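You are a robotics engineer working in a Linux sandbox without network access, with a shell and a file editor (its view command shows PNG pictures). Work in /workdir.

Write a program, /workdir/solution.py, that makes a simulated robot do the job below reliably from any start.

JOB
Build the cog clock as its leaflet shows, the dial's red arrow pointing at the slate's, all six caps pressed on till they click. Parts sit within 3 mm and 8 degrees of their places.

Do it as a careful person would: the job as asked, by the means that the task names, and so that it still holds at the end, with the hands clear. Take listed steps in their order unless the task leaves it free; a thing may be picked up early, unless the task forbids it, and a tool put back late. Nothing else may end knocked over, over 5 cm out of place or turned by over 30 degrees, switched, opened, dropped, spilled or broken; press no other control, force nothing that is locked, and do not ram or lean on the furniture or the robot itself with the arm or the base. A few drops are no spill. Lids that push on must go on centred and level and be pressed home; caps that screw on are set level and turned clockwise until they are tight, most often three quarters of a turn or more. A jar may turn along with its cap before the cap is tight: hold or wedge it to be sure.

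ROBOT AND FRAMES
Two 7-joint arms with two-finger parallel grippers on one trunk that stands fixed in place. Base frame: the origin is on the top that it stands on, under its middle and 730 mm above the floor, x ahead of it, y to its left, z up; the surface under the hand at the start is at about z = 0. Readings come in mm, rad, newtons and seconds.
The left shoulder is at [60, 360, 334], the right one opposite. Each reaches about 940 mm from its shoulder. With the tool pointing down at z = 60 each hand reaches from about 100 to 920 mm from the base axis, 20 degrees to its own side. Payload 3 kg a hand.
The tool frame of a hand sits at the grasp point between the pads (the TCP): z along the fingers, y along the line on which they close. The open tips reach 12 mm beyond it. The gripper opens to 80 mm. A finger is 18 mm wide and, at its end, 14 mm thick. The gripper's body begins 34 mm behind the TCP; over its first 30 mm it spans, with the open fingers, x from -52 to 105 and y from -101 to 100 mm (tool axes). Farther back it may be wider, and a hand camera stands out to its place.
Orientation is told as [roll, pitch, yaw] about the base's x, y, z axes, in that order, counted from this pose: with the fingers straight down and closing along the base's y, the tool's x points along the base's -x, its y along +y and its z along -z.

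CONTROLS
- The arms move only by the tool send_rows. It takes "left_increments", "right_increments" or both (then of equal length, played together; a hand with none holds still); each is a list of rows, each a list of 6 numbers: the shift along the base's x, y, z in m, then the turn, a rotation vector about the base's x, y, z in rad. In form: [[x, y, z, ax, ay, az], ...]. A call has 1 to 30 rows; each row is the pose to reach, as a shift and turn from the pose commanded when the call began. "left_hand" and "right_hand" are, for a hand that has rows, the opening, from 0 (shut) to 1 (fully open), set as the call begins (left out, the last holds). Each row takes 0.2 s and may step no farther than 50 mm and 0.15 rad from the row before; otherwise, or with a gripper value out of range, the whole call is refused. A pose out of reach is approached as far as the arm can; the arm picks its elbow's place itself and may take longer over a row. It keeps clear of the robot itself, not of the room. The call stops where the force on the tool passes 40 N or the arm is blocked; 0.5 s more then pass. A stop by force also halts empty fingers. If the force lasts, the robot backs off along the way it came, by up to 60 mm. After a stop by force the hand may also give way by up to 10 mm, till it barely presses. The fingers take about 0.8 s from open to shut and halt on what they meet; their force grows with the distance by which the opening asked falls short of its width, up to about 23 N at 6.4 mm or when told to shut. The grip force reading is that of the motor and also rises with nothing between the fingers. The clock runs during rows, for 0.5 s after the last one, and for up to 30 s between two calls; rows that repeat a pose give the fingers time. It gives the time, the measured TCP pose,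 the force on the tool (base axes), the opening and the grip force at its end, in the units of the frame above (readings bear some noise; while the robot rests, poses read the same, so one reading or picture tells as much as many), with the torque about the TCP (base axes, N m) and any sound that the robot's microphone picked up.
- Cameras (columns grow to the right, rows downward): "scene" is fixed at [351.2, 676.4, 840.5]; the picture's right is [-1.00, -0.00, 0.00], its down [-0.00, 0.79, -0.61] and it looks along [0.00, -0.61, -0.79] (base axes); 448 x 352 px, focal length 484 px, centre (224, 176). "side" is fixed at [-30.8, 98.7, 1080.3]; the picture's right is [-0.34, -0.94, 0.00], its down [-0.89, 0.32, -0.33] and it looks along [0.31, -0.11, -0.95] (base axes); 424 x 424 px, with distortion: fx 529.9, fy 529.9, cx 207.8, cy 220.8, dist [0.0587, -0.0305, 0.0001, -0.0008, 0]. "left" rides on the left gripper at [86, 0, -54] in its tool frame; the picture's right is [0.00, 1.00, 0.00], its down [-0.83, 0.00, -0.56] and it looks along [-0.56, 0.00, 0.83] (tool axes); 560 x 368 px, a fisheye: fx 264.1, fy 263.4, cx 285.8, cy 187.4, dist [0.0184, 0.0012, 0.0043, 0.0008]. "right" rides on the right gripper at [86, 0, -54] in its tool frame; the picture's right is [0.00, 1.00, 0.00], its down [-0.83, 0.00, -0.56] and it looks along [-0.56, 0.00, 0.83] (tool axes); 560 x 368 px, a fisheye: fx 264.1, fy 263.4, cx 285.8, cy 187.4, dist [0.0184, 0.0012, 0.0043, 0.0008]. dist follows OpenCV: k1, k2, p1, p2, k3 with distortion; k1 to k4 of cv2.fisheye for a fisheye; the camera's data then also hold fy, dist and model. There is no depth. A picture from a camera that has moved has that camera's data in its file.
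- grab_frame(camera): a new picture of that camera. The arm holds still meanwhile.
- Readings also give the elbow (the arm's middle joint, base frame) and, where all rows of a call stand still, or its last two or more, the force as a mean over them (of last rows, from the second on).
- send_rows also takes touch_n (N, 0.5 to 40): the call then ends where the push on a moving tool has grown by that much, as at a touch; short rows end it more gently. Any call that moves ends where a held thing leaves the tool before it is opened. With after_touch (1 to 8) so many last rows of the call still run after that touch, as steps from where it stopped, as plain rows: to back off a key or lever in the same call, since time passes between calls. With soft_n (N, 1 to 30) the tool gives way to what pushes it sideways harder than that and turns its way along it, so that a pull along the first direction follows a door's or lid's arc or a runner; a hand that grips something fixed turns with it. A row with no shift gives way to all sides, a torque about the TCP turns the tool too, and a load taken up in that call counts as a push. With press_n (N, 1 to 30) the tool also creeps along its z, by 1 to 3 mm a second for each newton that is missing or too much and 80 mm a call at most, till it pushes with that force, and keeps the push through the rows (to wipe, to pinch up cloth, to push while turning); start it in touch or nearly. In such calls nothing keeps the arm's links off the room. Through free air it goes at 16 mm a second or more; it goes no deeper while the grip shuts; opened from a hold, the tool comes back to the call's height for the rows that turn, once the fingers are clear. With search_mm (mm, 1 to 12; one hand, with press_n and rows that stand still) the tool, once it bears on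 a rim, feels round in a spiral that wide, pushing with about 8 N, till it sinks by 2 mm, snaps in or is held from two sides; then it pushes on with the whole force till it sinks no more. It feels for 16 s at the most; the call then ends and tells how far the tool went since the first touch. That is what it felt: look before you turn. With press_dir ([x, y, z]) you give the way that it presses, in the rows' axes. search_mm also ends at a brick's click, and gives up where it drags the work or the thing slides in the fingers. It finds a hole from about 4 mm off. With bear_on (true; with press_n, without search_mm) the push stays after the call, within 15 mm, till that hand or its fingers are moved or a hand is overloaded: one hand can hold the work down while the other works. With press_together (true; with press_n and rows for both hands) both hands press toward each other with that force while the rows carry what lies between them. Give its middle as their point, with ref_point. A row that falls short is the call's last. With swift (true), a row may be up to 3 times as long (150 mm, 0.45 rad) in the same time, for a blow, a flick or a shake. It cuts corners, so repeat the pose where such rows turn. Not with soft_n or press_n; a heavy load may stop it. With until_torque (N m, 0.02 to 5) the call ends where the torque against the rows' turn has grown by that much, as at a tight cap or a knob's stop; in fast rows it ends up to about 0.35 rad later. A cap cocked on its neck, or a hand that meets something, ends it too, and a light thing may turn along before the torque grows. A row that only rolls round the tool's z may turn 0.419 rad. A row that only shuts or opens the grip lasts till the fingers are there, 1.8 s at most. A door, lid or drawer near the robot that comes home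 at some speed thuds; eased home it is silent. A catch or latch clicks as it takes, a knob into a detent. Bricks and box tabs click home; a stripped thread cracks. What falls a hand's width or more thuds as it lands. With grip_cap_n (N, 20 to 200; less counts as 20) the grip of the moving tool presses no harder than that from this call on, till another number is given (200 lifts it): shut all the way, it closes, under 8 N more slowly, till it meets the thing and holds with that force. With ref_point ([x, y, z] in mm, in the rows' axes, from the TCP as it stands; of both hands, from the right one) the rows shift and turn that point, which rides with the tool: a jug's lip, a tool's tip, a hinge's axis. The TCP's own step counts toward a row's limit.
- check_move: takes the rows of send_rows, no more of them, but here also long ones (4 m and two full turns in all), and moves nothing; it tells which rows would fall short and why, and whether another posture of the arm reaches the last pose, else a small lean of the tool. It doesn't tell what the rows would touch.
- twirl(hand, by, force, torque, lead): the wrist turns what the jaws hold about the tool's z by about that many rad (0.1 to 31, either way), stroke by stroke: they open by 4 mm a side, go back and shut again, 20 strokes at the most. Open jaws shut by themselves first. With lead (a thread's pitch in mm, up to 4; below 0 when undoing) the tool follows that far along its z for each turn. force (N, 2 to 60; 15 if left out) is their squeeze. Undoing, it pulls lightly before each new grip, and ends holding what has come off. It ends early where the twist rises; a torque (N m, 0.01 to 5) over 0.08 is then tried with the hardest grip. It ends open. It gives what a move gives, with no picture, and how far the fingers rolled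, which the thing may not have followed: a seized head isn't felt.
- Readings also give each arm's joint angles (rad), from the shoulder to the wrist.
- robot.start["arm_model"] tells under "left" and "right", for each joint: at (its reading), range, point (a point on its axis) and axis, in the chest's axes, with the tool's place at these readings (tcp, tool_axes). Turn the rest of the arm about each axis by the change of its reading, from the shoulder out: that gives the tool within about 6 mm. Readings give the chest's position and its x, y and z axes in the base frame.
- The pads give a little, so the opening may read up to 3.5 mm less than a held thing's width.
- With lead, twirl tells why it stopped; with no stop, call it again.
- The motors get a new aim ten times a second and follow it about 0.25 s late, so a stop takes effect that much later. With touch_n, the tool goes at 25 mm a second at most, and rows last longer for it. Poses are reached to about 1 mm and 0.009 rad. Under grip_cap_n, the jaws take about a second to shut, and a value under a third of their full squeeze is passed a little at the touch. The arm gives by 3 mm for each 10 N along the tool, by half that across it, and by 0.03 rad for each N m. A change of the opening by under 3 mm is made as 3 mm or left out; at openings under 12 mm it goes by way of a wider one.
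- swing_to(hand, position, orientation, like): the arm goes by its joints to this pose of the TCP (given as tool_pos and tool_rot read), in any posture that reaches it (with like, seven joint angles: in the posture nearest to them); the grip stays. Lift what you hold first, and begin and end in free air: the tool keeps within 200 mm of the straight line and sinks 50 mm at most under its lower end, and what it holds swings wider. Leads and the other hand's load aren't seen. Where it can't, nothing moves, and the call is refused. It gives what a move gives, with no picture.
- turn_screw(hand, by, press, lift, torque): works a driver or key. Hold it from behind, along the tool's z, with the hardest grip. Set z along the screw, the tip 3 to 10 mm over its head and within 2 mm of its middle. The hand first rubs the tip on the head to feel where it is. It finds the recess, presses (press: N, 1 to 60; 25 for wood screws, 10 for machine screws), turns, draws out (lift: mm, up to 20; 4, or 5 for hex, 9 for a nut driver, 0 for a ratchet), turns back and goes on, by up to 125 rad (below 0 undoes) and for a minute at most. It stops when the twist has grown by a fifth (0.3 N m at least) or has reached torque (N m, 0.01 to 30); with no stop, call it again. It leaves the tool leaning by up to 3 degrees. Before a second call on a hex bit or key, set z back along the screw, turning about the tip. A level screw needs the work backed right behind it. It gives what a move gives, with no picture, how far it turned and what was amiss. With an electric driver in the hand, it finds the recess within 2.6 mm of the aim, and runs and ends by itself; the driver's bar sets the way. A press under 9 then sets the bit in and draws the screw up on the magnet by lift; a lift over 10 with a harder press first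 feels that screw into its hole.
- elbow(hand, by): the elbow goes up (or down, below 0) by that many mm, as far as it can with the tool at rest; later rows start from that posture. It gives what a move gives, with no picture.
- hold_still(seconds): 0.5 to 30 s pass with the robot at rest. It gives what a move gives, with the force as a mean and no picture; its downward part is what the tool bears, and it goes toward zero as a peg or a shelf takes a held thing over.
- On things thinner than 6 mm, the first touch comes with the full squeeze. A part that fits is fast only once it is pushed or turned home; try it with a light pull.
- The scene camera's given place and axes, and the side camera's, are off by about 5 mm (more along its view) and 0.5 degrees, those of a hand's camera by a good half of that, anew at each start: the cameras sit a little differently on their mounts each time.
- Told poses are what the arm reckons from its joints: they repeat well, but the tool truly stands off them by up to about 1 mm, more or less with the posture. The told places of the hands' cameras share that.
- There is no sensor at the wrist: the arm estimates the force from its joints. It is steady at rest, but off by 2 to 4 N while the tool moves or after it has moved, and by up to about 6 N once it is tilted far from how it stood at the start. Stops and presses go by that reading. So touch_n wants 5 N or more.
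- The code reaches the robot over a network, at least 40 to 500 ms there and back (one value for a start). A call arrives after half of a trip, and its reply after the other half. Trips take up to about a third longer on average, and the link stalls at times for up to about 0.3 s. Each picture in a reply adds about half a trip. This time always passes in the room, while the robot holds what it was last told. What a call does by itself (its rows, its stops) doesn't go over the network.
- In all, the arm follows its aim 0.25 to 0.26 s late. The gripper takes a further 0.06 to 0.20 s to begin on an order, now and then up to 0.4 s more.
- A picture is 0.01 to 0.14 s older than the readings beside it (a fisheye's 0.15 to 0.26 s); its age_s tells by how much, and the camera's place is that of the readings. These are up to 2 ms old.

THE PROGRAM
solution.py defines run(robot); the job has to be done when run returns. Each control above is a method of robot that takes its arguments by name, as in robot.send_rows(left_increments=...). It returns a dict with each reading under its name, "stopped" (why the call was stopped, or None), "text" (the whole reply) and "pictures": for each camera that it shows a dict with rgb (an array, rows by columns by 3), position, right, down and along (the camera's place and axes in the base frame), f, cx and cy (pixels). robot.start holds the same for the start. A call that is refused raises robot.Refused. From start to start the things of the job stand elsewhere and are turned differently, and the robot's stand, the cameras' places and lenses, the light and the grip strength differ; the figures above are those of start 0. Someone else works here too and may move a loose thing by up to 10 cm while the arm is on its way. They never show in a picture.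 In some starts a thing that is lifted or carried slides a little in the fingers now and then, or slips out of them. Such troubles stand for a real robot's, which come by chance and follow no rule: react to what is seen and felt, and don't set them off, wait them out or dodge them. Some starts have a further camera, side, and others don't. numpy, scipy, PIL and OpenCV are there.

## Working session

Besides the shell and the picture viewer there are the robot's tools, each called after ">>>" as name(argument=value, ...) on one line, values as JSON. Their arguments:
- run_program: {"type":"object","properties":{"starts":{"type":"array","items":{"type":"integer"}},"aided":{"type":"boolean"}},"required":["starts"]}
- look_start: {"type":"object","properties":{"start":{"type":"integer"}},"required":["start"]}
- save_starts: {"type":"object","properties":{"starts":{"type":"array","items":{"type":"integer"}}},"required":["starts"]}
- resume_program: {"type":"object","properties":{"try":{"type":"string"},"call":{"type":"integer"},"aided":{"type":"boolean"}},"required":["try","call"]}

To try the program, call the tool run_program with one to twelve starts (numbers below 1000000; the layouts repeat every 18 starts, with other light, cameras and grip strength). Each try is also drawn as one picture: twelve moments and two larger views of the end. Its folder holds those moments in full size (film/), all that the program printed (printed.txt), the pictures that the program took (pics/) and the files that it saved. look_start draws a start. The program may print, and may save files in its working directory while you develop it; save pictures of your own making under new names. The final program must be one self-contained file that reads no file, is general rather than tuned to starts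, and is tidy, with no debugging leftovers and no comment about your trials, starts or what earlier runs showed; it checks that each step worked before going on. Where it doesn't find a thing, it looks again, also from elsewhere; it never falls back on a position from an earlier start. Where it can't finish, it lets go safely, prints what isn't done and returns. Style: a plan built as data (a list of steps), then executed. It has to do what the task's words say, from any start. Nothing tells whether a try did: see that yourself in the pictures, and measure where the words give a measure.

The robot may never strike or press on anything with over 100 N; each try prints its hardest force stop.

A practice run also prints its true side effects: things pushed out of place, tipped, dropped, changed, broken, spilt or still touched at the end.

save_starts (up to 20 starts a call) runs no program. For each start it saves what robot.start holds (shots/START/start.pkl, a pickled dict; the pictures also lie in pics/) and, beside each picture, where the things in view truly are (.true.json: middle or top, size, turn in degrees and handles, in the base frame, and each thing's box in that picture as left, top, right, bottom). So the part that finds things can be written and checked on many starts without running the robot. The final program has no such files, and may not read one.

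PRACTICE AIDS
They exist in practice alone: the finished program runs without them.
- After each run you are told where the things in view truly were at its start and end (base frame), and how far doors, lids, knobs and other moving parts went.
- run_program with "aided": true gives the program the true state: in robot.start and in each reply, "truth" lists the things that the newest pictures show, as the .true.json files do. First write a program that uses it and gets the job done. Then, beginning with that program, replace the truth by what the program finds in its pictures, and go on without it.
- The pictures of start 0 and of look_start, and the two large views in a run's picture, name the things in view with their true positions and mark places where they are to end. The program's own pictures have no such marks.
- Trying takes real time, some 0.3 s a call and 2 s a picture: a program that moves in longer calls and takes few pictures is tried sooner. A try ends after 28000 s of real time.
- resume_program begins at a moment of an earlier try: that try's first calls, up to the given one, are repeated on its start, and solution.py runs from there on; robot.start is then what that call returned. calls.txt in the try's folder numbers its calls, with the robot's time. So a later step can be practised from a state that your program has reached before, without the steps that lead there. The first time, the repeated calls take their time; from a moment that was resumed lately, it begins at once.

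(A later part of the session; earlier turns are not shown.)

```bash
cd /workdir && cat dev/src/75_handler.py dev/src/55_recognition.py
```

```text
# ---------------------------------------------------------------- finding, taking and putting down

# Places on the slate about which a lost part is sought.
SLATE_PLACES = [*product((0, -56, 56), (-28, 28)), *product((-84, -28, 28, 84), (-56, 0, 56))]


class Handler(Robot):
    """Finds loose parts, takes them up and puts them down elsewhere."""

    def __init__(self, robot):
        super().__init__(robot)
        self.pushed_from, self.put_at, self.mishaps = [], [], {}
        self.slate_tour = cycle(SLATE_PLACES)

    def recurs(self, mishap, place):
        """Notes a mishap. Tells whether the last one of its sort happened at the same place."""
        last, self.mishaps[mishap] = self.mishaps.get(mishap, np.inf), place
        return np.linalg.norm(last - place) < 5

    def take_stock(self):
        views = self.survey() + (self.corner_looks() if self.scene else [])
        self.scene = scene = self.scene or Scene(views)
        if not scene.find_slate(views) and not scene.slate:
            self.scene = None
            raise Trouble("the slate is not in sight")
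        scene.stale = False
        on_slate = [thing for thing in scene.loose if rectangle_distance(scene.slate, SLATE_HALF, thing.middle) < 0]
        scene.loose = on_slate + scene.spots(views, Grid(scene.board, scene.table_low, scene.table_high, 2.0))

    def examine(self, spot, kinds):
        """Looks at a spot from two sides, and notes the part that is there or that none is.

        A part that barely shows, or lies at the fringe of the search, is sought again about its place, with a further look.
        """
        views = self.look_at(spot.middle, CLOSE_BY)
        views += self.look_at(spot.middle, CLOSE_BY, views) if views else []
        net, part = recognise(self.scene, kinds, spot, views) if views else (0, None)
        if part and (net < 15 or level_distance(part.middle, spot.middle) > spot.spread - 3):
            views += self.look_at(part.middle, CLOSE_BY, views)
            net, part = recognise(self.scene, kinds, replace(spot, middle=part.middle, spread=10), views)
        self.scene.loose.remove(spot)
        if net <= 0:
            return None
        apart = [level_distance(part.hull, thing.middle).min() > 4 for thing in self.scene.loose]
        self.scene.loose = [*compress(self.scene.loose, apart), part]
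        return part

    def find(self, kind):
        """A part of this kind: among what is known, after a new survey, at every other spot, or on the slate."""
        for round_ in range(3):
            if not self.scene or self.scene.stale or round_:
                self.take_stock()
            near = self.busy.aim.pos if self.busy else self.scene.slate.pos
            likeliest = sorted(self.scene.loose, key=lambda thing: np.linalg.norm(thing.middle - near) - 1000 * thing.weight)
            for thing in sorted(likeliest, key=lambda thing: isinstance(thing, Spot)):
                if thing in self.scene.loose and (kind in thing.kinds or round_ == 2):
                    part = thing if isinstance(thing, Part) else self.examine(thing, list(dict.fromkeys([kind, *thing.kinds])))
                    if part and part.kind is kind:
                        return part
        for x, y in islice(self.slate_tour, len(SLATE_PLACES)):
            if part := self.examine(self.scene.expect(Part(kind, self.scene.slate @ Pose([x, y, 0])), spread=34), [kind]):
                return part
        raise Stuck(f"no {kind.name} is to be found")

    def grasps_to_shift(self, part, grips):
        """Options of taking the part by these grips so that it can be put down elsewhere.

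        Where the hand can't get over a small part, the fingers open wide, and one of them sweeps it to the middle.
        A part that lies askew to that sweep tends to roll out of the fingers.
        """
        def plan(poses, _arm):
            for pose in poses:
                opening = opening_for(part, pose)
                hand = pose @ hand_points(opening)
                apart = solids_gap(ROBOT_BLOCKERS, hand).min() > 2 and (opening == OPENING or berth_gaps(hand).min() > 3.5)
                if (apart and room.clear_way(way_in(pose), opening, 1)
                        and all(rest.gap([pose], narrower) > 1 for narrower in range(OPENING, opening, 13))):
                    return way_in(pose)
            return None

        room, rest = Room(self.scene, part), Room(self.scene, ignored=part)
        hemmed_in = part.kind in SMALL and solids_gap(ROBOT_BLOCKERS, part.middle) < 120
        for choices in filter(None, grips(room, part, 5 if hemmed_in else 15)):
            for offset in OFFSETS if hemmed_in else [0]:
                ranked = sorted(choices, key=lambda choice: choice[0] + bool(offset) * choice[1].pos[2])[:10]
                sweep = offset * ranked[0][1].rot[:, 1]
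                poses = [pose.shifted(sweep) for _, pose in ranked if not (offset and topples(pose, part))]
                if poses and rest.can_slide(part, sweep):
                    drift = abs(sweep @ part.pose.axis) * np.linalg.norm(np.cross(unit(sweep), part.pose.axis))
                    yield ranked[0][0] + 5 * abs(offset) ** 0.5 + 10 * drift, poses[0], partial(plan, poses)

    def take(self, part, options):
        """Takes the part up by the best of the options. Returns the arm that holds it, or None if none will do."""
        arm, way = self.go_to_best(list(options), self.arms)
        if not arm:
            return None
        kind, scene, opening = part.kind, self.scene, opening_for(part, way[-1])
        arm.grip(opening)
        looks = kind.tinged if scene.pins_near(part.middle, kind.hub) else kind
        fit = part_fit(looks, part.pose, [arm.look()], freedom([3 * X, 3 * Y, Z], [2 * Z]), scene.blockers(), play=0)
        fit.seek(4).refine(3, 2, 2).judge()
        self.debug_take(arm, part, fit)
        scene.loose.remove(part)
        scene.loose.append(spot := Spot([kind], part.middle, part.hull, 2.0))
        if fit.share > 0.25:
            part = Part(kind, fit.pose)
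        elif not self.recurs("unseen", part.middle):
            raise Trouble(f"the {kind.name} does not show where it was")
        amended = [pose.shifted((part.middle - spot.middle) * (X + Y)) for pose in way]
        way = amended if arm.reaches(amended) else way
        arm.move(way[:1])
        if not any(arm.move(way[-1:], stride=4, touch_n=8) or arm.pose.near(way[-1], 1.5, 3) for _ in range(2)):
            if self.recurs("blocked", part.middle):
                scene.suspect(arm.pose @ np.array([[0, side * (opening / 2 + 7), 12] for side in (-1, 1)]))
            arm.move(way[:1])
            raise Trouble(f"the fingers met something on their way to the {kind.name}")
        arm.grip(0)
        held = part.carried(arm.pose.inv)
        across = arm.opening > 35 if part.overturned else abs(arm.opening - 2 * kind.hub + 1) < 2
        if not across and (arm.opening < SHUT or abs(held.pose.axis[1]) < 0.1 or kind in DISCS):
            spot.spread = 24
            arm.grip(opening)
            arm.move(way[:1])
            raise Trouble(f"the fingers did not close squarely on the {kind.name}")
        scene.loose = [thing for thing in scene.loose if thing is not spot and thing.weight > 0]
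        squared = swing(held.pose.axis, held.pose.axis * (X + Z if across else Y))
        arm.load = Part(kind, held.pose.turned(squared, held.middle).shifted(-held.middle * Y))
        rises = [top[2] + 10 - part.pose.pos[2] for top in scene.pins_near(part.middle, kind.reach)]
        arm.lift(arm.aim.pos[2] + max([25, *rises]))
        return arm

    def free_places(self, kind, near):
        """Points on level ground with room for a part and for the fingers, as (cost, point). Those used lately cost more."""
        scene, room = self.scene, self.room()
        points = Grid(scene.board, scene.table_low, scene.table_high, 20.0).points.reshape(-1, 3)
        points[:, 2] = scene.ground(points)
        around = points[:, None] + np.c_[circle(kind.reach + 30, 12), np.zeros(12)]
        points = points[np.all(scene.open_ground(around) & (scene.ground(around) == around[..., 2]), axis=1)]
        space = np.array([level_distance(room.points, point).min() for point in points]) - kind.reach
        awkward = np.max([280 - points[:, 0], points[:, 0] - 500, 260 - solids_gap(PEDESTALS, points), 0 * space], axis=0)
        walled, used = 200 - solids_gap(room.solids, points), sum(level_distance(points, at) < 80 for at in self.put_at[-3:])
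        costs = (0.02 * np.linalg.norm(points - near, axis=1) + 0.5 * np.maximum(60 - space, 0) + 0.2 * awkward
                 + 0.04 * np.maximum(walled, 0) + 6 * used)
        return [(costs[i], points[i]) for i in np.argsort(costs)[:40] if space[i] > 15]

    def put_aside(self, arm):
        """Puts the load down at a free place, upright if it can be."""
        def plan(end, _arm):
            return room.clear_way([end.shifted(25 * Z), end], opening, 1) if room.arm_gap(arm, end) > 8 else None

        room, load, opening = self.room(), arm.load, round(min(arm.opening + 20, 80))
        places = self.free_places(load.kind, arm.aim.pos)
        for _, tool in set_downs(load)[:2]:
            ends = [(cost, Pose(point, turn(Z, yaw)) @ tool) for (cost, point), yaw in product(places, range(0, 360, 30))]
            if way := self.go_to_best([(cost, end, partial(plan, end)) for cost, end in ends], [arm])[1]:
                break
        else:
            raise Trouble(f"there is no place to put the {load.kind.name} down")
        arm.sink(way[-1].pos[2] - 0.5, 7, 2.5)
        part = load.carried(arm.pose)
        self.put_at.append(part.middle)
        self.scene.expect(part, spread=12 if part.pose.tilt < 45 else 30)
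        arm.let_go(opening)
        arm.move([way_in(arm.aim.shifted(10 * Z), max(35, load.kind.reach + 15))[0]], stride=12)

    def shift(self, part):
        """Puts the part at a free place. Tells whether a hand could get at it."""
        for grips in [rim_holds] if part.overturned else [steady_holds] if part.kind in DISCS else [steady_holds, pinches]:
            if arm := self.take(part, self.grasps_to_shift(part, grips)):
                self.put_aside(arm)
                return True
        return False

    def push(self, part):
        """Pushes a small part out of a tight place, by a stroke not yet tried. Tells whether a hand could get behind it."""
        def plan(start, end, _arm):
            clear = room.clear_way(way_in(start), 0, 0.5) and rest.clear_way(in_steps(start, [end], 10, 90), 0, 0.5)
            return clear and [way_in(start)[0], start, end]

        room, rest = Room(self.scene, part), Room(self.scene, ignored=part)
        options = [(cost, start, partial(plan, start, end)) for cost, start, end in strokes(rest, part)
                   if not any(start.near(earlier, 6, 20) for earlier in self.pushed_from)]
        arm, way = self.go_to_best(options, self.arms, widest=0)
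        if arm:
            above, start, end = way
            self.pushed_from.append(start)
            if arm.move([start], stride=4, touch_n=8) or arm.pose.near(start, 1.5, 3):
                arm.move([end], stride=4, touch_n=12)
            self.scene.loose.remove(part)
            self.scene.expect(part.carried(Pose((arm.pose.pos - start.pos) * (X + Y))), spread=25)
            arm.move([arm.aim.shifted(above.pos - start.pos)], stride=12)
        return bool(arm)

    def clear_away(self, thing):
        """Puts a part, or what lies at a spot, at a free place. Tells whether it is out of the way."""
        part = thing if isinstance(thing, Part) else self.examine(thing, thing.kinds)
        return not part or self.shift(part)

    def make_room(self, part):
        """Clears away the nearest neighbour of the part that a hand can get at."""
        def distance(thing):
            return np.linalg.norm(thing.hull - part.middle, axis=1).min()

        for thing in sorted(self.scene.loose, key=distance):
            if thing is not part and thing in self.scene.loose and distance(thing) < 140 and self.clear_away(thing):
                return
        raise Stuck(f"no hand can get at the {part.kind.name}")


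# ---------------------------------------------------------------- telling parts and their poses


def resting_turns(kind):
    """The rotations at which the round body of a part may rest on level ground."""
    if kind in DISCS:
        yaws = np.arange(0, kind.period, 12) if kind.family == "wheel" else [0]
        return [turn(Z, yaw) @ turn(X, flip) for yaw in yaws for flip in (0, 180)]
    lying = [turn(Z, yaw) @ turn(X, 90) for yaw in range(0, 360 if kind.family == "cap" else 180, 20)]
    return [np.eye(3), *lying] + [turn(X, 180)] * (kind.family == "cap")


def settled(kind, rot, middle, ground):
    """The pose at which a part, turned so and with its hub over the middle, touches the ground."""
    pose = Pose(middle - rot @ kind.core, rot)
    hull = pose @ kind.hull
    return pose.shifted(Z * np.max(ground(hull) - hull[:, 2]))


def part_fit(kind, pose, views, ways, blockers=(), play=0.8, doubt=0.0):
    return Fit(kind.shape, pose, views, ways, blockers, None if kind.family == "dial" else kind.colour, play, doubt)


def fringe(kind, spot):
    """Points around a spot, on whose ground a part there may rest."""
    return spot.middle + np.c_[np.vstack([circle(kind.reach + 6), circle(spot.spread)]), np.zeros(48)]


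def body_fits(scene, kind, spot, views):
    """The best fits of a part without its blade: flat on each level nearby, or leaning on a step between two."""
    middle, around = spot.middle, fringe(kind, spot)
    levels, uphill = np.unique(scene.ground(around)), (around - middle).T @ scene.ground(around)
    body = replace(kind, shape=hub(kind.hub, kind.height), hull=drum(kind.hub, 0, kind.height)) if kind.family == "hand" else kind
    flat = [(settled(body, rot, middle, lambda _: level), FLAT, 0.02 * (rot[2, 2] < 0.9))
            for level in levels for rot in resting_turns(kind)]
    leans = [turn(np.cross(uphill, Z), degrees) for degrees in ((10, 20) if kind in DISCS else (15, 30, 45)) if len(levels) > 1]
    leaning = [(settled(body, lean @ rot, middle, lambda _: level), FREE, 0.05)
               for level in levels[:-1] for lean in leans for rot in resting_turns(kind) if rot[2, 2] > 0 or kind in SMALL]
    fits = [part_fit(body, pose, views, ways, scene.blockers(), doubt=doubt).seek(spot.spread)
            for pose, ways, doubt in flat + leaning]
    return best((fit.refine(4, 3, 3, 2).judge() for fit in best(fits, 12)), 4)


def spun_fits(kind, fit):
    """The best fits of a part among all its turns about the axis that a fit has found."""
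    flips = [np.eye(3)] + [turn(X, 180)] * (kind.family == "hand")
    poses = [fit.pose.turned(fit.pose.rot @ turn(Z, yaw) @ flip @ fit.pose.rot.T, fit.pose @ kind.core)
             for yaw in range(0, 360, 6) for flip in flips]
    fits = best((part_fit(kind, pose, fit.views[-1:], fit.ways, fit.blockers).judge(2.5) for pose in poses), 3)
    return [part_fit(kind, spun.pose, fit.views, fit.ways, fit.blockers, doubt=fit.doubt).refine(5, 4, 3, 2).judge()
            for spun in fits]


def pin_fit(kind, pose, views, blockers, play=0.8):
    """A fit of a part that can only slide along its pin and turn about it."""
    return part_fit(kind.tinged, pose, views, freedom([0.4 * X, 0.4 * Y, 3 * Z], [8 * Z] if kind.period else []), blockers, play)


def threaded_fits(scene, kind, spot, views):
    """The good fits of a part that has come to rest on a pin near the spot. A bare hub looks much like a cap."""
    poses = [Pose(scene.ledge(top), turn(Z, yaw)) for top in scene.pins_near(spot.middle, spot.spread)
             for yaw in np.arange(0, kind.period or 1, 6)]
    fits = best((pin_fit(kind, pose, views, scene.blockers()).judge(2.5) for pose in poses), 4)
    least = {"cap": 0.53, "spacer": 0.26}.get(kind.family, 0.35)
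    return [fit for fit in fits if fit.refine(6, 4, 3, 2, 2).judge().share > least]


def resting_fits(scene, kind, spot, views):
    """The good fits of a part that lies about flat, or sits on a pin."""
    fits = body_fits(scene, kind, spot, views)
    if kind.period == 360:
        fits = [spun for fit in fits[:2] for spun in spun_fits(kind, fit)]
    fits += [part_fit(kind, fit.pose, views, FREE, fit.blockers, doubt=0.05).refine(5, 4, 3, 3, 2, 2).judge()
             for fit in best(fits, 3)]
    return [fit for fit in fits + threaded_fits(scene, kind, spot, views) if fit.share > (0.27 if kind.colour.dark else 0.38)]


def propped_fits(scene, kind, spot, views):
    """The good fits of a part that leans at any angle, as against a pin. A wheel's spokes are left out at first.

    Caps and dark parts are not sought so: among that many poses, some would fit anywhere.
    """
    if kind.family == "cap" or kind.colour.dark:
        return []
    ring = hub(8, 12).prism(circle(kind.reach - 7.5, 36)[::-1], 0, DISC, convex=False)
    body, blockers = replace(kind, shape=ring) if kind.family == "wheel" else kind, scene.blockers()
    ledges = [scene.ledge(top)[2] for top in scene.pins_near(spot.middle, spot.spread)]
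    rots = [turn(Z, yaw) @ turn(X, tilt) for tilt in range(15, 180 if kind in DISCS else 91, 15)
            for yaw in np.linspace(0, 360, round(18 * np.sin(np.radians(tilt))), endpoint=False)]
    poses = [settled(body, rot, spot.middle, lambda _: level)
             for level in np.unique([*scene.ground(fringe(kind, spot)), *ledges]) for rot in rots]
    fits = best((part_fit(body, pose, views, FREE, blockers, doubt=-0.2).seek(spot.spread) for pose in poses), 20)
    fits = best((fit.refine(8, 6, 4, 3, 3, 2).judge() for fit in fits), 3)
    if kind.period:
        fits = [spun for fit in fits for spun in spun_fits(kind, fit)]
    return [fit for fit in fits if fit.share > 0.48]


def recognise(scene, kinds, spot, views):
    """How well the views bear out a loose part at the spot, and that part or None."""
    for search in resting_fits, propped_fits:
        found = []
        for kind in scene.unseated(kinds):
            for fit in search(scene, kind, spot, views):
                part = Part(kind, fit.pose)
                sunk = np.max(scene.ground(part.hull, -4) - part.hull[:, 2], initial=0)
                if sunk < 4 and all(np.linalg.norm(part.middle - other.middle) > 6 for other in scene.built):
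                    found.append((fit.net, part.carried(Pose(sunk * Z)).head_up()))
        if found:
            return max(found, key=lambda entry: entry[0])
    return 0, None
```

```bash
cd /workdir && cat dev/src/50_scene.py dev/src/25_catalogue.py
```

```text
# ---------------------------------------------------------------- finding things

LEAFLET_LEAN, LEAFLET_TOP = 63.0, 270.0
POST = [(solid, Pose()) for solid in [Shape().prism(circle(52, 12), 0, 60).solids[0],
                                      Solid.box([-130, -34, 60], [78, 34, 145]), Solid.box([-28, -28, 60], [28, 28, 600])]]
PEDESTALS = [(Shape().prism(outline, 0, top).solids[0], Pose([60, y, 0])) for y in (360, -360) for outline, top in [
    (circle(70, 12), 420), ([(-160, -62), (5, -94), (25, -60), (25, 60), (5, 94), (-160, 62)], 22),
    ([(-150, -58), (0, -70), (0, 70), (-150, 58)], 120)]]
ROBOT_BLOCKERS = POST + PEDESTALS


class Grid:
    """A level raster of cells about a pose."""

    def __init__(self, frame, low, high, cell):
        self.frame, self.cell = frame, cell
        self.xs, self.ys = (np.arange(a, b, cell) for a, b in zip(low, high))
        self.points = frame @ np.dstack([*np.meshgrid(self.xs, self.ys, indexing="ij"), np.zeros((len(self.xs), len(self.ys)))])

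    def at_height(self, z):
        return self.points * [1, 1, 0] + np.multiply.outer(z, Z)

    def near(self, point, radius):
        return level_distance(self.points, point) < radius


def rectified(view, points):
    """The tint and light that a view shows at points, and a weight that grows with its sharpness there."""
    pixels, offset = view.project(points), view.pose.pos - points
    sharpness = np.maximum(2e4 * offset[..., 2] / np.linalg.norm(offset, axis=-1) ** 3, 0)
    seen = (sample(np.float32(view.unhidden()), pixels) > 0.99) & view.in_frame(pixels)
    return sample(np.float32(np.dstack([view.tint, view.light])), pixels), seen * sharpness ** 4


def blend(layers):
    """The weighted mean of layers of values; 0 where none has weight."""
    total = sum(weight for _, weight in layers)[..., None] + 1e-20
    return sum(np.atleast_3d(values) * weight[..., None] for values, weight in layers) / total


def standing_out(colours, usable, step):
    """How each cell differs from those around it. Edges that run along the raster, as the board's do, don't count."""
    known, contrasts = np.where(usable[..., None], colours, np.float32(np.nan)), []
    for axis in (0, 1):
        row = np.sort(np.stack([np.roll(known, k * step, axis) for k in range(-5, 6)], axis=-1))
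        middle = np.maximum(np.isfinite(row).sum(axis=-1, keepdims=True) - 1, 0) // 2
        change = np.nan_to_num(known - np.take_along_axis(row, middle, -1)[..., 0])
        contrasts.append(np.dstack([change[..., :2] / 0.085, change[..., 2] / np.where(change[..., 2] > 0, 0.25, 0.7)]))
    first = np.linalg.norm(contrasts[0], axis=2) < np.linalg.norm(contrasts[1], axis=2)
    return np.clip(np.where(first[..., None], *contrasts), -3, 3)


def rim_match(kind, tint, usable, cell):
    """For each cell of a raster: how well the rim of a wheel or dial around it shows, with none of its colour beyond."""
    size = int(55 / cell)
    r = cell * np.hypot(*np.ogrid[-size:size + 1, -size:size + 1]) - kind.reach
    ring, halo = np.abs(r + 5) < 2, np.abs(r - 5) < 2
    kernel = np.float32(ring / ring.sum() - 0.8 * halo / halo.sum())
    return np.max([cv2.filter2D(np.float32(usable * colour.likeness(tint)), -1, kernel) for colour in kind.faces], axis=0)


def arrow_redness(slate, views):
    """How red the views show the reddest spot about where the arrow of a slate at this pose would be."""
    points = Grid(slate, (-14, 58), (15, 80), 1.0).points
    return cv2.blur(np.float32(blend([rectified(view, points) for view in views])[..., 0]), (5, 5)).max()


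def largest(mask):
    _, labels, stats, _ = cv2.connectedComponentsWithStats(np.uint8(mask))
    return labels == 1 + stats[1:, cv2.CC_STAT_AREA].argmax() if len(stats) > 1 else mask


def rectangle_distance(pose, half, points):
    """How far points lie outside a level rectangle; below 0 inside it."""
    beyond = np.abs((pose.inv @ points)[..., :2]) - half
    return np.linalg.norm(np.maximum(beyond, 0), axis=-1) + np.minimum(beyond.max(axis=-1), 0)


@dataclass(eq=False)
class Spot:
    """Something that has not been seen from close by: the kinds that it may be, the room it takes, and how far off it may lie."""
    kinds: list
    middle: np.ndarray
    hull: np.ndarray
    weight: float
    spread: int = 10


@dataclass(eq=False)
class Part:
    """A part whose kind and pose are known."""
    kind: Kind
    pose: Pose
    weight = 1.0

    @property
    def kinds(self):
        return [self.kind]

    @property
    def middle(self):
        return self.pose @ self.kind.core

    @property
    def hull(self):
        return self.pose @ self.kind.hull

    @property
    def overturned(self):
        """Whether it is a wheel or dial that stands on its hub."""
        return self.kind in DISCS and self.pose.tilt > 90

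    def carried(self, by):
        return Part(self.kind, by @ self.pose)

    def head_up(self):
        """A spacer is alike at both ends, so the upper one counts as its head."""
        flipped = self.kind.family == "spacer" and self.pose.tilt > 90
        return Part(self.kind, self.pose.turned(turn(self.pose.rot[:, 0], 180), self.middle)) if flipped else self


class Scene:
    """What is known of the board, the slate, the surroundings and the parts."""

    def __init__(self, views):
        self.loose, self.seated, self.slate, self.stale = [], [], None, False
        self.find_board(views)
        self.find_surroundings(views)

    @property
    def built(self):
        return [part.carried(self.slate) for part in self.seated]

    def pins_near(self, point, radius):
        """The tops of the pins that stand within the radius of a point, as seen from above."""
        return [top for top in self.slate @ list(PINS.values()) if level_distance(top, point) < radius]

    def ledge(self, top):
        """Where a part would come to rest on the pin that has this top."""
        parts = [*self.built, *(thing for thing in self.loose if isinstance(thing, Part))]
        heights = [part.hull[:, 2].max() for part in parts if level_distance(part.middle, top) < 4]
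        return [*top[:2], max(heights, default=SLATE_TOP)]

    def stack(self, pin):
        """The parts that are seated on a pin, from the bottom up."""
        return [part for part in self.seated if level_distance(part.pose.pos, PINS[pin]) < 1]

    def unseated(self, kinds):
        return [kind for kind in kinds if sum(part.kind is kind for part in self.seated) < kind.count]

    def find_board(self, views):
        grid = Grid(Pose(), (-100, -800), (800, 800), 2.5)
        layers = [rectified(view, grid.at_height(BOARD_TOP)) for view in views]
        share = blend([(np.linalg.norm(colours[..., :2], axis=2) < 0.09, weight) for colours, weight in layers])
        mask = largest(cv2.morphologyEx(np.uint8(share[..., 0] > 0.5), cv2.MORPH_OPEN, np.ones((7, 7))))
        if mask.sum() * grid.cell ** 2 < 5e4:
            raise Trouble("the board is not in sight")
        centre, size, degrees = cv2.minAreaRect(np.float32(grid.points[mask][:, :2]))
        self.board, self.board_half = Pose([*centre, BOARD_TOP], turn(Z, wrap(degrees, 90))), np.sort(size) / 2
        for axis, sign in [(0, -1), (0, 1), (1, -1), (1, 1)] * 2:
            self.fit_board_side(views, axis, sign)
        beside = (self.board_distance(grid.points) > 15) & (self.board_distance(grid.points) < 70)
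        self.table_tint = np.median(blend(layers)[beside & (sum(weight for _, weight in layers) > 0)][:, :2], axis=0)

    def fit_board_side(self, views, axis, sign):
        out, side = sign * np.eye(3)[axis], Shape(6.0)
        middle, along = out * self.board_half[axis], np.eye(3)[1 - axis] * self.board_half[1 - axis]
        side.edge(middle - along, middle + along, Z, out, Shape.SMOOTH)
        ways = freedom([10 * self.board.rot @ out], [2 * Z][axis:])
        moved = self.board.inv @ Fit(side, self.board, views, ways, ROBOT_BLOCKERS).refine(6, 4, 3).pose
        outward = (moved @ middle - middle) @ out
        self.board = self.board @ Pose(out * outward / 2, turn(Z, moved.yaw / 2))
        self.board_half[axis] += outward / 2

    def find_surroundings(self, views):
        """Measures how far the table reaches to each side, and where the leaflet stands behind the board."""
        grid = Grid(self.board, (-520, -760), (420, 760), 3.0)
        table = np.zeros(grid.points.shape[:2], bool)
        for view in views:
            green = (np.linalg.norm(view.tint - self.table_tint, axis=2) < 0.08) & view.unhidden()
            pixels = view.project(grid.at_height(0))
            table |= (sample(np.float32(green), pixels) > 0.9) & view.in_frame(pixels)
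        table = cv2.morphologyEx(np.uint8(table), cv2.MORPH_OPEN, np.ones((3, 3))) > 0
        across = grid.ys[table[np.abs(grid.xs) < self.board_half[0]].mean(axis=0) > 0.3]
        along = grid.xs[table[:, np.abs(grid.ys) < self.board_half[1]].mean(axis=1) > 0.15]
        self.table_low, self.table_high = np.array([along.min(), across.min()]), np.array([along.max(), across.max()])
        behind = grid.xs - self.board_half[0]
        hidden = table[(behind > 75) & (behind < 120)].mean(axis=0) < 0.2
        covered = largest(hidden[None] & (np.abs(grid.ys) < self.board_half[1] + 60))[0]
        feet = (table[:, covered] * np.where(behind < 75, grid.xs, 0)[:, None]).max(axis=0) + grid.cell
        slope, foot = siegelslopes(np.maximum(feet, self.board_half[0]), grid.ys[covered])
        self.leaflet = self.board @ Pose([foot, 0, -BOARD_TOP], turn(Z, -np.degrees(np.arctan(slope))))
        self.leaflet_span = grid.ys[covered].min(), grid.ys[covered].max()

    def board_distance(self, points):
        return rectangle_distance(self.board, self.board_half, points)

    def ground(self, points, margin=0.0):
        """The height of the table, the board, the slate or a seated wheel under points."""
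        height = np.where(self.board_distance(points) < margin, BOARD_TOP, 0.0)
        if self.slate is not None:
            height[rectangle_distance(self.slate, SLATE_HALF, points) < margin] = SLATE_TOP
        for kind, foot in [(part.kind, self.slate @ part.pose.pos) for part in self.seated if part.kind in DISCS]:
            over = level_distance(points, foot) < kind.reach + margin
            height[over] = np.maximum(height[over], foot[2] + DISC)
        return height

    def expect(self, part, spread=10):
        """Notes and returns the spot where a part should have come to rest: under the place where it was last."""
        drop = Z * (self.ground(part.middle[None])[0] - part.hull[:, 2].min())
        self.loose.append(Spot([part.kind], part.middle + drop, part.hull + drop, 2.0, spread))
        return self.loose[-1]

    def suspect(self, tips):
        """Notes, as spots of no weight, that something unseen may lie under each of the finger tips."""
        self.loose += [Spot(SMALL, tip - 6 * Z, tip - np.outer((0, 6), Z), 0.0, 14) for tip in tips]

    def blockers(self, places=None):
        """What may hide the edges of a part: the ground, the robot, and the seated parts or those at the given places."""
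        found = [(Solid.box([*-self.board_half + 1, -BOARD_TOP], [*self.board_half - 1, -1]), self.board), *ROBOT_BLOCKERS]
        if self.slate is not None:
            found.append((Solid.box([*-SLATE_HALF + 3, -12], [*SLATE_HALF - 3, -1]), self.slate))
        places = self.seated if places is None else places
        return found + [(solid, self.slate @ place.pose) for place in places for solid in place.kind.shape.solids]

    def find_slate(self, views):
        """Finds the slate anywhere on the board. Tells whether it was found."""
        grid = Grid(self.board, -self.board_half - 160, self.board_half + 160, 3.0)
        layers = [rectified(view, grid.at_height(SLATE_TOP)) for view in views]
        bluish = [(np.where((colours[..., 1] > 0.05) & (colours[..., 0] < -0.1), 1, -1), weight) for colours, weight in layers]
        image = np.float32(blend(bluish)[..., 0])
        patch, tries = Grid(Pose(), (-150, -150), (151, 151), grid.cell), []
        for degrees in range(0, 180, 3):
            distance = rectangle_distance(Pose(rot=turn(Z, degrees)), SLATE_HALF, patch.points)
            score = cv2.filter2D(image, -1, np.float32(-np.sign(distance) * (distance > -25) * (distance < 12)))
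            tries.append((score.max(), degrees, grid.at_height(SLATE_TOP).reshape(-1, 3)[score.argmax()]))
        _, degrees, centre = max(tries, key=lambda t: t[0])
        poses = [Pose(centre, self.board.rot @ turn(Z, degrees + half)) for half in (0, 180)]
        merits = [arrow_redness(pose, views) + (self.slate is not None and pose.near(self.slate, 300, 90)) for pose in poses]
        fit = Fit(SLATE, poses[np.argmax(merits)], views, FLAT, play=1).refine(8, 6, 4, 3, 3).judge()
        if fit.share > 0.28:
            self.slate = fit.pose
        return fit.share > 0.28

    def open_ground(self, points):
        """Which points lie on the table or the board, clear of the slate, the leaflet and the robot."""
        local, paper = (self.board.inv @ points)[..., :2], self.leaflet.inv @ points
        clear = np.all((local > self.table_low + 8) & (local < self.table_high - 8), axis=-1)
        beside = np.maximum(self.leaflet_span[0] - paper[..., 1], paper[..., 1] - self.leaflet_span[1])
        clear &= (paper[..., 0] < -3) | (beside > 10 + paper[..., 0])
        clear &= rectangle_distance(self.slate, SLATE_HALF, points) > 3
        for solid, pose in ROBOT_BLOCKERS:
            clear &= solid.distance(pose.inv @ points) > 2
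        return clear

    def spots(self, views, grid):
        """Places in the grid where something lies, each with the kinds of part that it may be."""
        points = grid.at_height(self.ground(grid.points) + 5)
        free, found = self.open_ground(points), []
        layers = [rectified(view, points) for view in views]
        tint = blend(layers)[..., :2]
        for kind in sorted(self.unseated(DISCS), key=lambda kind: -rim_match(kind, tint, free, grid.cell).max()):
            match = rim_match(kind, tint, free, grid.cell)
            centre = points.reshape(-1, 3)[match.argmax()]
            if match.max() > 0.3:
                found.append(Spot([kind], centre, kind.hull + centre - 5 * Z, 1.0))
                free &= ~grid.near(centre, kind.reach + 8)
        step = round(8 / grid.cell)
        contrast = blend([(standing_out(colours, free & (weight > 0), step), weight) for colours, weight in layers])
        strength = np.linalg.norm(contrast, axis=2) * free
        count, labels = cv2.connectedComponents(np.uint8(strength > 0.8))
        for label in range(1, count):
            blob = labels == label
            if blob.sum() * grid.cell ** 2 > 40 and strength[blob].max() > 1.1:
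                core = blob & (strength >= np.median(strength[blob]))
                ruled_out = BLACK if contrast[core][:, 2].mean() > -0.3 else PEARL
                likeness = [kind.colour.likeness(tint[core]).mean() * (kind.colour is not ruled_out) for kind in SMALL]
                if max(likeness) > 0.15:
                    kinds, cells = [kind for kind, like in zip(SMALL, likeness) if like > 0.7 * max(likeness)], points[blob]
                    hull = np.vstack([cells[::2] + Z * (z - 5) for z in np.arange(max(kind.height for kind in kinds), 0, -8)])
                    weight = max(likeness) * min(1, len(cells) * grid.cell ** 2 / 150)
                    found.append(Spot(kinds, points[core].mean(axis=0), hull, weight))
        return found


# ---------------------------------------------------------------- the kit

BOARD_TOP, SLATE_TOP = 12.0, 24.0
SLATE_HALF = np.array([118.0, 85.0])
BORE, DISC, BLADE = 2.8, 3.0, 1.5


@dataclass(frozen=True)
class Colour:
    """The tints that a material shows, measured from the board's: a line from dull to full, and a margin."""
    dull: tuple
    full: tuple
    margin: float
    dark: bool = False

    def likeness(self, tint):
        span = np.subtract(self.full, self.dull)
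        share = np.clip((tint - self.dull) @ span / (span @ span), 0, 1)
        miss = np.linalg.norm(tint - self.dull - share[..., None] * span, axis=-1)
        return 1 / (1 + (miss / self.margin) ** 4)


BRASS = Colour((0.0, -0.3), (0.25, -1.2), 0.13)
COPPER = Colour((0.25, -0.18), (0.8, -0.55), 0.14)
TEAL = Colour((-0.6, 0.03), (-1.6, 0.1), 0.15)
RED = Colour((0.35, 0.03), (1.3, 0.0), 0.14)
TAN = Colour((0.02, -0.17), (0.2, -0.45), 0.11)
STEEL = Colour((-0.14, 0.04), (-0.22, 0.08), 0.09)
PEARL = Colour((-0.1, -0.03), (-0.2, -0.02), 0.08)
CREAM = Colour((-0.13, -0.06), (-0.17, -0.1), 0.09)
BLACK = Colour((-0.12, 0.03), (-0.24, 0.06), 0.11, dark=True)


@dataclass(frozen=True, eq=False)
class Kind:
    """A sort of part. Its frame lies in the middle of its foot, with z along the bore."""
    name: str
    family: str
    colour: Colour
    shape: Shape
    hull: np.ndarray
    height: float
    hub: float
    period: float
    count: int = 1

    @property
    def core(self):
        return Z * self.height / 2

    @property
    def faces(self):
        """The colours that it may show from above; the dial has a brass back."""
        return [self.colour] + [BRASS] * (self.family == "dial")

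    @property
    def tinged(self):
        """The kind as it may look on a pin, where the parts around cast their colours on it."""
        return replace(self, colour=replace(self.colour, margin=0.3))

    @cached_property
    def reach(self):
        return np.linalg.norm(self.hull[:, :2], axis=1).max()

    @property
    def brim(self):
        """The points of the hull that stand out from the hub."""
        return self.hull[np.linalg.norm(self.hull[:, :2], axis=1) > self.hub + 0.5]


def drum(radius, low, high, spacing=3.0):
    """Points on the side of a cylinder."""
    ring = circle(radius, max(16, round(2 * np.pi * radius / spacing)))
    return np.vstack([np.c_[ring, [z] * len(ring)] for z in np.linspace(low, high, round((high - low) / spacing) + 1)])


def disc(radius):
    return np.vstack([drum(r, 0, DISC) for r in np.arange(radius, 9, -4)])


def hub(radius, height):
    return Shape().prism(circle(radius), 0, height).paint(circle(BORE, 12), height).paint(circle(BORE, 12), 0, -Z)


def wheel(name, colour, diameter, spokes):
    shape, rim, pitch = hub(8, 12), diameter / 2 - 7.5, 2 * np.pi / spokes
    for k in range(spokes):
        arc = np.linspace((k + 1) * pitch - np.arcsin(2 / rim), k * pitch + np.arcsin(2 / rim), round(rim * pitch / 4))
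        t, r = np.r_[(k + 0.5) * pitch, arc], np.r_[2 / np.sin(pitch / 2), [rim] * len(arc)]
        shape.prism(np.c_[r * np.cos(t), r * np.sin(t)], 0, DISC, convex=False)
    return Kind(name, "wheel", colour, shape, np.vstack([drum(8, 0, 12), disc(diameter / 2)]), 12, 8, 360 / spokes)


def dial():
    shape = hub(8, 12).prism(circle(44, 48), 0, DISC).paint(circle(40, 48), DISC, style=Shape.DARK_LINE)
    shape.paint([(-5.8, 13.2), (5.8, 13.2), (0, 24.5)], DISC)
    return Kind("dial", "dial", CREAM, shape, np.vstack([drum(8, 0, 12), disc(44)]), 12, 8, 360)


def spacer(name, colour, height, count=1):
    return Kind(name, "spacer", colour, hub(7.9, height), drum(8, 0, height), height, 8, 0, count)


def cap():
    shape = Shape().stack(circle(8.05), [(1, 0), (1, 7.5), (0.93, 9.2), (0.72, 10.7), (0.41, 11.6), (0.05, 12)])
    return Kind("cap", "cap", PEARL, shape.paint(circle(BORE, 12), 0, -Z), drum(8, 0, 12), 12, 8, 0, 6)


def clock_hand(name, length, width):
    blade = np.array([(-1.6, 5), (1.6, 5), (width / 2, 0.67 * length), (0, length), (-width / 2, 0.67 * length)])
    shape = hub(7.5, 9).prism(blade, 0, BLADE)
    rim = np.vstack([np.linspace(a, b, 9) for a, b in zip(blade[1:], np.roll(blade, -1, axis=0)[1:])])
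    hull = np.vstack([drum(7.5, 0, 9), *(np.c_[rim, [z] * len(rim)] for z in (0, BLADE))])
    return Kind(name, "hand", BLACK, shape, hull, 9, 7.5, 360)


KINDS = {kind.name: kind for kind in [
    wheel("big steel wheel", STEEL, 69, 5), wheel("big brass wheel", BRASS, 75, 6), wheel("teal wheel", TEAL, 53, 4),
    wheel("copper wheel", COPPER, 55, 5), wheel("small brass wheel", BRASS, 45, 3), dial(), cap(),
    spacer("tall spacer", TAN, 30), spacer("middle spacer", RED, 20), spacer("short spacer", BLACK, 10, 2),
    clock_hand("hour hand", 29.3, 9.3), clock_hand("minute hand", 41, 6.9)]}
DISCS = [kind for kind in KINDS.values() if kind.family in ("wheel", "dial")]
SMALL = [kind for kind in KINDS.values() if kind not in DISCS]

# The slate's pins: x, y and height in the slate's frame, whose y points along the red arrow.
PINS = {"centre": (0, 0, 68), "lower right": (62, -34, 20), "upper left": (-64, 30, 20),
        "right": (78, 17, 30), "left": (-76, -24, 30), "upper right": (50, 52, 40)}


def rounded(half, radius):
    corner = circle(radius, 16)
    return np.vstack([corner[np.arange(4 * k, 4 * k + 5) % 16] + (np.array(half) - radius) * sign
                      for k, sign in enumerate([(1, 1), (-1, 1), (-1, -1), (1, -1)])])


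def slate_shape():
    border, arrow = rounded((111.1, 78.15), 9), [(-8.5, 62.3), (0, 77.5), (8.5, 62.3)]
    shape = Shape(3.0).paint(border, 0, style=Shape.LIGHT_LINE).paint(arrow, 0)
    for x, y, height in PINS.values():
        for u in circle(2.5, 16):
            faces = [turn(Z, half) @ [*unit(u), 0] for half in (-11.25, 11.25)]
            shape.edge([x + u[0], y + u[1], 3], [x + u[0], y + u[1], height - 5], *faces, Shape.SMOOTH)
    return shape


SLATE = slate_shape()
```

```bash
cd /workdir && cat dev/src/80_builder.py dev/src/90_plan.py
```

```text
# ---------------------------------------------------------------- building

HOVER = 8.0

# Shifts along the tool's x and y for finding a pin. From one picture its distance is less sure than its direction.
NUDGES = [(0, 0), (-1, 0), (1, 0), (0, 0), (0, 1), (0, -1), (-2, 0), (2, 0), (-3, 0), (3, 0)]


@dataclass(frozen=True)
class Step:
    """A part, the pin that it goes on, and its turn from the slate's arrow, anticlockwise in degrees."""
    part: str
    pin: str
    yaw: float = 0.0

    @property
    def kind(self):
        return KINDS[self.part]


@dataclass(frozen=True, order=True)
class Finding:
    """Whether a view shows a part on its pin clearly, how much of it, and by how many mm too high and degrees turned it sits."""
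    clear: bool
    share: float
    high: float
    turned: float

    @property
    def amiss(self):
        return self.high > 2 or abs(self.turned) > 5

    def corrected(self, pose):
        return pose.turned(turn(Z, self.turned)).shifted(max(self.high, 0) * Z)


class Builder(Handler):
    """Puts parts on their pins."""

    def undone(self, plan):
        return [step for step in plan if not (self.scene and step.kind in [part.kind for part in self.scene.stack(step.pin)])]

    def place_of(self, step):
        """The step's part at its place, in the slate's frame."""
        below = sum(part.kind.height for part in self.scene.stack(step.pin))
        return Part(step.kind, Pose([*PINS[step.pin][:2], below], turn(Z, step.yaw)))

    def depth_of(self, step):
        """How far the step's part goes down its pin."""
        return PINS[step.pin][2] - self.place_of(step).pose.pos[2]

    def seatings(self, step, load):
        """The tool's ways down the pin with this load, one for each turn at which the part looks the same."""
        place = self.scene.slate @ self.place_of(step).pose
        ends = [place @ Pose(rot=turn(Z, yaw)) @ load.pose.inv for yaw in np.arange(0, 360, step.kind.period or 15)]
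        return [[end.shifted(Z * (self.depth_of(step) + HOVER)), end] for end in ends]

    def can_seat(self, arm, room, step, load):
        ways = self.seatings(step, load)
        costs = strain(arm, room, [way[-1] for way in ways])
        return any(cost < 25 and room.clear_way(way, OPENING, 1.5) for cost, way in zip(costs, ways))

    def grasps_to_seat(self, part, step):
        """Options of taking the part so that it can go straight onto its pin."""
        def plan(choices, arm):
            ways = (room.clear_way(way_in(pose), OPENING, 1) for _, pose in choices)
            return next((way for way in ways if way and self.can_seat(arm, room, step, part.carried(way[-1].inv))), None)

        room = Room(self.scene, part)
        if part.pose.tilt < (30 if part.kind in DISCS else 6):
            for spin, pitch, _ in approaches(part, (0, 12, -12, 25), aligned=True):
                if choices := sorted(holds(room, part, spin, pitch, sideways=False), key=lambda choice: choice[0]):
                    yield choices[0][0] + 0.6 * abs(pitch), choices[0][1], partial(plan, choices)

    def check_load(self, arm, view, knocked):
        """Sees how the load sits in the fingers: as it was gripped, or slid, or tipped. Returns how much of it shows."""
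        kind, tool = arm.load.kind, view.tool
        pose, (x, y, z) = tool @ arm.load.pose, tool.rot.T
        spin = [3 * pose.axis] if kind.period else []
        firm = part_fit(kind, pose, [view], freedom([2 * x, 0.5 * y, 0.4 * z], [0.5 * y, *spin]), play=0)
        firm.refine(5, 4, 3, 2, 2).judge()
        most = (42 if firm.share < 0.5 else 0) if knocked else (14 if firm.share < 0.28 else 0)
        tips = range(-most, most + 1, 14)
        guesses = [pose.turned(turn(y, degrees), tool.pos + 8 * z).shifted(-sunk * Z) for degrees in tips for sunk in (0, 3)]
        ways = freedom([3 * x, 0.5 * y, 3 * z], [(10 if most else 0.5) * y, *spin])
        slid = best_fit([part_fit(kind, guess, [view], ways, play=0, doubt=0.06) for guess in guesses], 6, 5, 4, 3, 2, 2)
        fit = slid if slid.net > firm.net + 12 else firm
        self.debug_load(arm, view, firm, slid, fit)
        if fit.share > 0.2 or fit.net > firm.net + 30:
            arm.load = Part(kind, tool.inv @ fit.pose)
        return fit.share

    def check_slate(self, view, part):
        """The slate's pose as this view has it, with the part in front. Its place on the board is brought up to date."""
        scene = self.scene
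        blockers = [(solid, other.pose) for other in [*scene.built, part] for solid in other.kind.shape.solids]
        guesses = [Fit(SLATE, scene.slate.turned(turn(Z, yaw)), [view], FLAT, blockers).seek(8) for yaw in (-2, 0, 2)]
        ways = freedom([3 * X, 3 * Y, Z], [0.4 * X, 0.4 * Y, Z])
        fit = Fit(SLATE, best_fit(guesses, 6, 4, 3).pose, [view], ways, blockers).refine(4, 3, 2, 2).judge()
        self.debug_slate(view, fit)
        if fit.share < 0.3:
            scene.stale = True
            raise Trouble("the slate is no longer where it was")
        scene.slate = Pose([*fit.pose.pos[:2], SLATE_TOP], turn(Z, fit.pose.yaw))
        return fit.pose

    def take_aim(self, arm, step, knocked):
        """Lines the load up over its pin by eye. Returns the tool's pose at the foot of the pin."""
        for _ in range(3):
            view = arm.look()
            self.check_load(arm, view, knocked)
            sight = self.check_slate(view, arm.load.carried(view.tool)) @ PINS[step.pin] - view.pose.pos
            top = self.scene.slate @ PINS[step.pin]
            error = view.pose.pos + sight * (top - view.pose.pos)[2] / sight[2] - top
            nearest = min(self.seatings(step, arm.load), key=lambda way: arm.aim.gap(way[0])[1])
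            above, end = (pose.shifted(error) for pose in nearest)
            if self.room().gap([end], OPENING) < -0.5:
                raise Trouble(f"the {step.part} has slid too far in the fingers")
            if arm.aim.near(above, 5, 4):
                break
            arm.follow([above])
        return end

    def has_tipped(self, arm, step):
        """Whether the load has tipped against its pin. It is also thought so the first time that it can't be made out there."""
        unseen = self.check_load(arm, arm.look(), knocked=True) < 0.12
        return arm.load.carried(arm.pose).pose.tilt > 15 or unseen and not self.recurs("obscure", self.place_of(step).middle)

    def seat(self, arm, step):
        """Threads the load onto its pin, lowers it and lets go. Returns how far above its place it was let go."""
        room = self.room()
        options = [(cost, way[-1], partial(room.clear_way, way, OPENING, margin))
                   for margin, cost in ((1.5, 0), (0, 30)) for way in self.seatings(step, arm.load)]
        if not self.go_to_best(options, [arm])[0]:
            raise Trouble(f"the {step.part} can't be brought to its pin as it is held")
        for misses, nudge in enumerate(NUDGES):
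            end = self.take_aim(arm, step, knocked=misses > 0)
            brink = end.pos[2] + self.depth_of(step)
            arm.settle(Pose([*(end @ [*nudge, 0])[:2], brink + 3], end.rot))
            self.debug_brink(arm, end, nudge)
            entered = any(depth - arm.sink(brink - depth, 10, 0.6) > 3.3 for depth in (4.5, 6.5))
            self.debug_entry(arm, end, brink, entered)
            if entered:
                break
            arm.load = arm.load.carried(Pose(max(0, arm.pose.pos[2] - brink) * -Z @ arm.pose.rot))
            arm.lift(max(brink, arm.pose.pos[2]) + HOVER)
        else:
            raise Trouble(f"the {step.part} does not go onto its pin")
        for _ in range(2):
            if arm.pose.pos[2] > end.pos[2] + 5:
                arm.sink(end.pos[2] + 3, 12, 3)
        short = arm.sink(end.pos[2] - 1, 8, 0.6) - 1
        self.debug_bottom(arm, short)
        if short > max(4.5, self.depth_of(step) - 14) or CLICK not in arm.sounds and self.has_tipped(arm, step):
            arm.lift(brink + 2 * step.kind.reach + HOVER)
            raise Trouble(f"the {step.part} has jammed or tipped on its pin")
        arm.let_go(OPENING)
        arm.lift(brink + HOVER + 10)
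        return short

    def press_home(self, cap):
        """Presses on a cap with the shut fingers, harder each time, till it clicks. Under a leaning hand a cap binds."""
        room, options = Room(self.scene, cap), []
        for yaw, (cost, pitch) in product(range(0, 360, 15), [(0, 0), (150, 5), (200, 10)]):
            pose = looking(cap.pose @ (cap.kind.height * Z), tool_rot(yaw, pitch), (0, 0, 12))
            options.append((cost, pose, partial(room.clear_way, [pose.shifted(25 * Z), pose.shifted(4 * Z)], OPENING, 1)))
        arm, way = self.go_to_best(options, self.arms)
        if arm:
            arm.grip(0)
            arm.follow(way, stride=5)
            for force in range(10, 39, 4):
                if CLICK not in arm.sounds:
                    arm.bear_down(force)
            arm.lift(way[0].pos[2] + 8)
            arm.grip(OPENING)

    def inspect(self, place, newest, view, raised):
        """What the view shows of the part at a place, with the newest part put on."""
        scene, kind = self.scene, place.kind
        seen = self.check_slate(view, newest.carried(scene.slate)) @ place.pose
        blockers = scene.blockers([other for other in [*scene.seated, newest] if other is not place])
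        guesses = [[seen.turned(turn(Z, yaw)).shifted(height * Z) for height in np.arange(0, max(raised, 0) + 2, 4)]
                   for yaw in np.arange(0, kind.period or 1, 12)]
        straight, *turned = ([pin_fit(kind, pose, [view], blockers, play=0) for pose in row] for row in guesses)
        fit = best_fit(straight, 6, 4, 3, 2, 2)
        for guess in best((guess.judge(2.5) for guess in chain(*turned)), 3):
            if guess.refine(6, 4, 3, 2, 2).judge().net > fit.net + 15:
                fit = guess
        self.debug_confirm(kind, view, seen, fit)
        turn_shows = not kind.period or fit.firmness[-1] > 15
        turned = turn_shows * wrap(fit.pose.yaw - seen.yaw, kind.period or 360)
        return Finding(turn_shows and fit.share > 0.35, fit.share, (fit.pose.pos - seen.pos)[2], turned)

    def appraise(self, place, newest, view, raised=0.0):
        """Inspects the part at a place, in case of doubt also from another side."""
        finding = self.inspect(place, newest, view, raised)
        if finding.amiss or not finding.clear:
            for other in self.look_at(self.scene.slate @ place.middle, CLOSE_BY, [view]):
                finding = max(finding, self.inspect(place, newest, other, raised))
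        return finding

    def still_true(self, stack, newest, view):
        """Whether each dial and hand of a stack still points as it should. From one that doesn't up, all count as loose again."""
        scene = self.scene
        for i, place in enumerate(stack):
            if place.kind.period == 360 and (finding := self.appraise(place, newest, view)).amiss:
                print(f"The {place.kind.name} no longer sits right, and has to go on anew."); log("  UNSEAT", place.kind.name)
                scene.seated = [other for other in scene.seated if other not in stack[i:]]
                scene.loose += [Part(other.kind, finding.corrected(scene.slate @ other.pose)) for other in stack[i:]]
                return False
        return True

    def confirm(self, arm, step, raised):
        """Counts the part as seated, once it is seen that it and those under it sit right, and that a cap has clicked."""
        scene, place, is_cap = self.scene, self.place_of(step), step.kind.family == "cap"
        scene.loose.append(part := place.carried(scene.slate))
        if not (is_cap and CLICK in arm.sounds):
            view = arm.look()
            finding = self.appraise(place, place, view, raised)
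            if finding.share < (0.24 if raised < 5 or is_cap else 0.35):
                scene.loose.remove(part)
                scene.expect(part, spread=35)
                raise Trouble(f"the {step.part} is not on its pin")
            part.pose = finding.corrected(scene.slate @ place.pose)
            if not self.still_true(scene.stack(step.pin), place, view):
                return
            if finding.amiss and not is_cap:
                raise Trouble(f"the {step.part} does not sit right")
        for _ in range(2):
            if is_cap and not self.clicked():
                self.press_home(part)
        if is_cap and not self.clicked():
            raise Stuck(f"the cap on the {step.pin} pin does not click")
        scene.loose.remove(part)
        scene.seated.append(place)

    def clicked(self):
        return any(CLICK in arm.sounds for arm in self.arms)

    def clear_hand(self):
        """Lifts the busy hand, and puts down what it holds."""
        if arm := self.busy:
            arm.lift(arm.aim.pos[2] + 20)
            if arm.load:
                self.put_aside(arm)

    def rider(self, pin, part):
        """The topmost thing, other than the part, that lies loose on a pin; None if there is none."""
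        top = self.scene.slate @ PINS[pin]
        riders = [thing for thing in self.scene.loose if thing is not part and level_distance(thing.middle, top) < 6]
        return max(riders, key=lambda thing: thing.middle[2], default=None)

    def attempt(self, step):
        """Puts the step's part on, or first frees its pin or puts it where it can be taken. Tells whether it went on."""
        part = self.find(step.kind)
        if rider := self.rider(step.pin, part):
            if not self.clear_away(rider):
                raise Stuck(f"the {step.pin} pin can't be freed")
            return False
        if part.overturned and 2 * part.kind.reach > 80:
            raise Stuck(f"the {step.part} lies on its face, and is too wide for the fingers")
        if arm := self.take(part, self.grasps_to_seat(part, step)):
            for other in self.arms:
                other.sounds = ""
            self.confirm(arm, step, self.seat(arm, step))
            return True
        if not (self.shift(part) or step.kind in SMALL and self.push(part)):
            self.make_room(part)
        return False

    def carry_out(self, step):
        """Tries till the part is on. When troubles mount, the table is surveyed anew, as things may have been moved."""
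        troubled, troubles = False, 0
        for _ in range(20):
            try:
                if troubled:
                    self.clear_hand()
                troubled = False
                if self.attempt(step):
                    return
            except Trouble as trouble:
                print(f"{step.part}: {trouble}"); log("  TROUBLE", trouble)
                troubled, troubles = True, troubles + 1
                if self.scene and troubles % 4 == 0:
                    self.scene.stale = True
                if isinstance(trouble, Slip):
                    self.scene.expect(trouble.part, spread=40)
        raise Stuck(f"the {step.part} could not be put on the {step.pin} pin")

    def lay_down(self):
        """Lowers a load that found no free place till it rests on what is below, and lets go of it."""
        if (arm := self.busy) and arm.load:
            height = arm.aim.pos[2]
            arm.sink(0, 7, 2.5)
            arm.let_go(OPENING)
            arm.lift(height)

    def retire(self):
        """Leaves the hands empty and clear of the work."""
        for action in (self.clear_hand, self.lay_down, self.park):
            try:
                action()
            except Trouble as trouble:
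                print(f"While leaving: {trouble}.")


# ---------------------------------------------------------------- the leaflet's steps

PLAN = [
    Step("big steel wheel", "lower right"),
    Step("big brass wheel", "upper left"),
    Step("tall spacer", "centre"),
    Step("middle spacer", "upper right"),
    Step("short spacer", "left"),
    Step("short spacer", "right"),
    Step("teal wheel", "right"),
    Step("copper wheel", "left"),
    Step("small brass wheel", "upper right"),
    Step("cap", "lower right"),
    Step("cap", "upper left"),
    Step("cap", "left"),
    Step("cap", "right"),
    Step("cap", "upper right"),
    Step("dial", "centre"),
    Step("hour hand", "centre", 57.5),
    Step("minute hand", "centre", -60),
    Step("cap", "centre"),
]


def run(robot):
    builder = Builder(robot)
    try:
        builder.draw_back()
        for _ in range(2 * len(PLAN)):
            if undone := builder.undone(PLAN):
                builder.carry_out(undone[0])
    except (Stuck, Trouble) as reason:
        print(f"Stopping: {reason}.")
    builder.retire()
    for step in (undone := builder.undone(PLAN)):
        print(f"Not done: the {step.part} on the {step.pin} pin.")
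    if not undone:
        print("The clock is built.")
```

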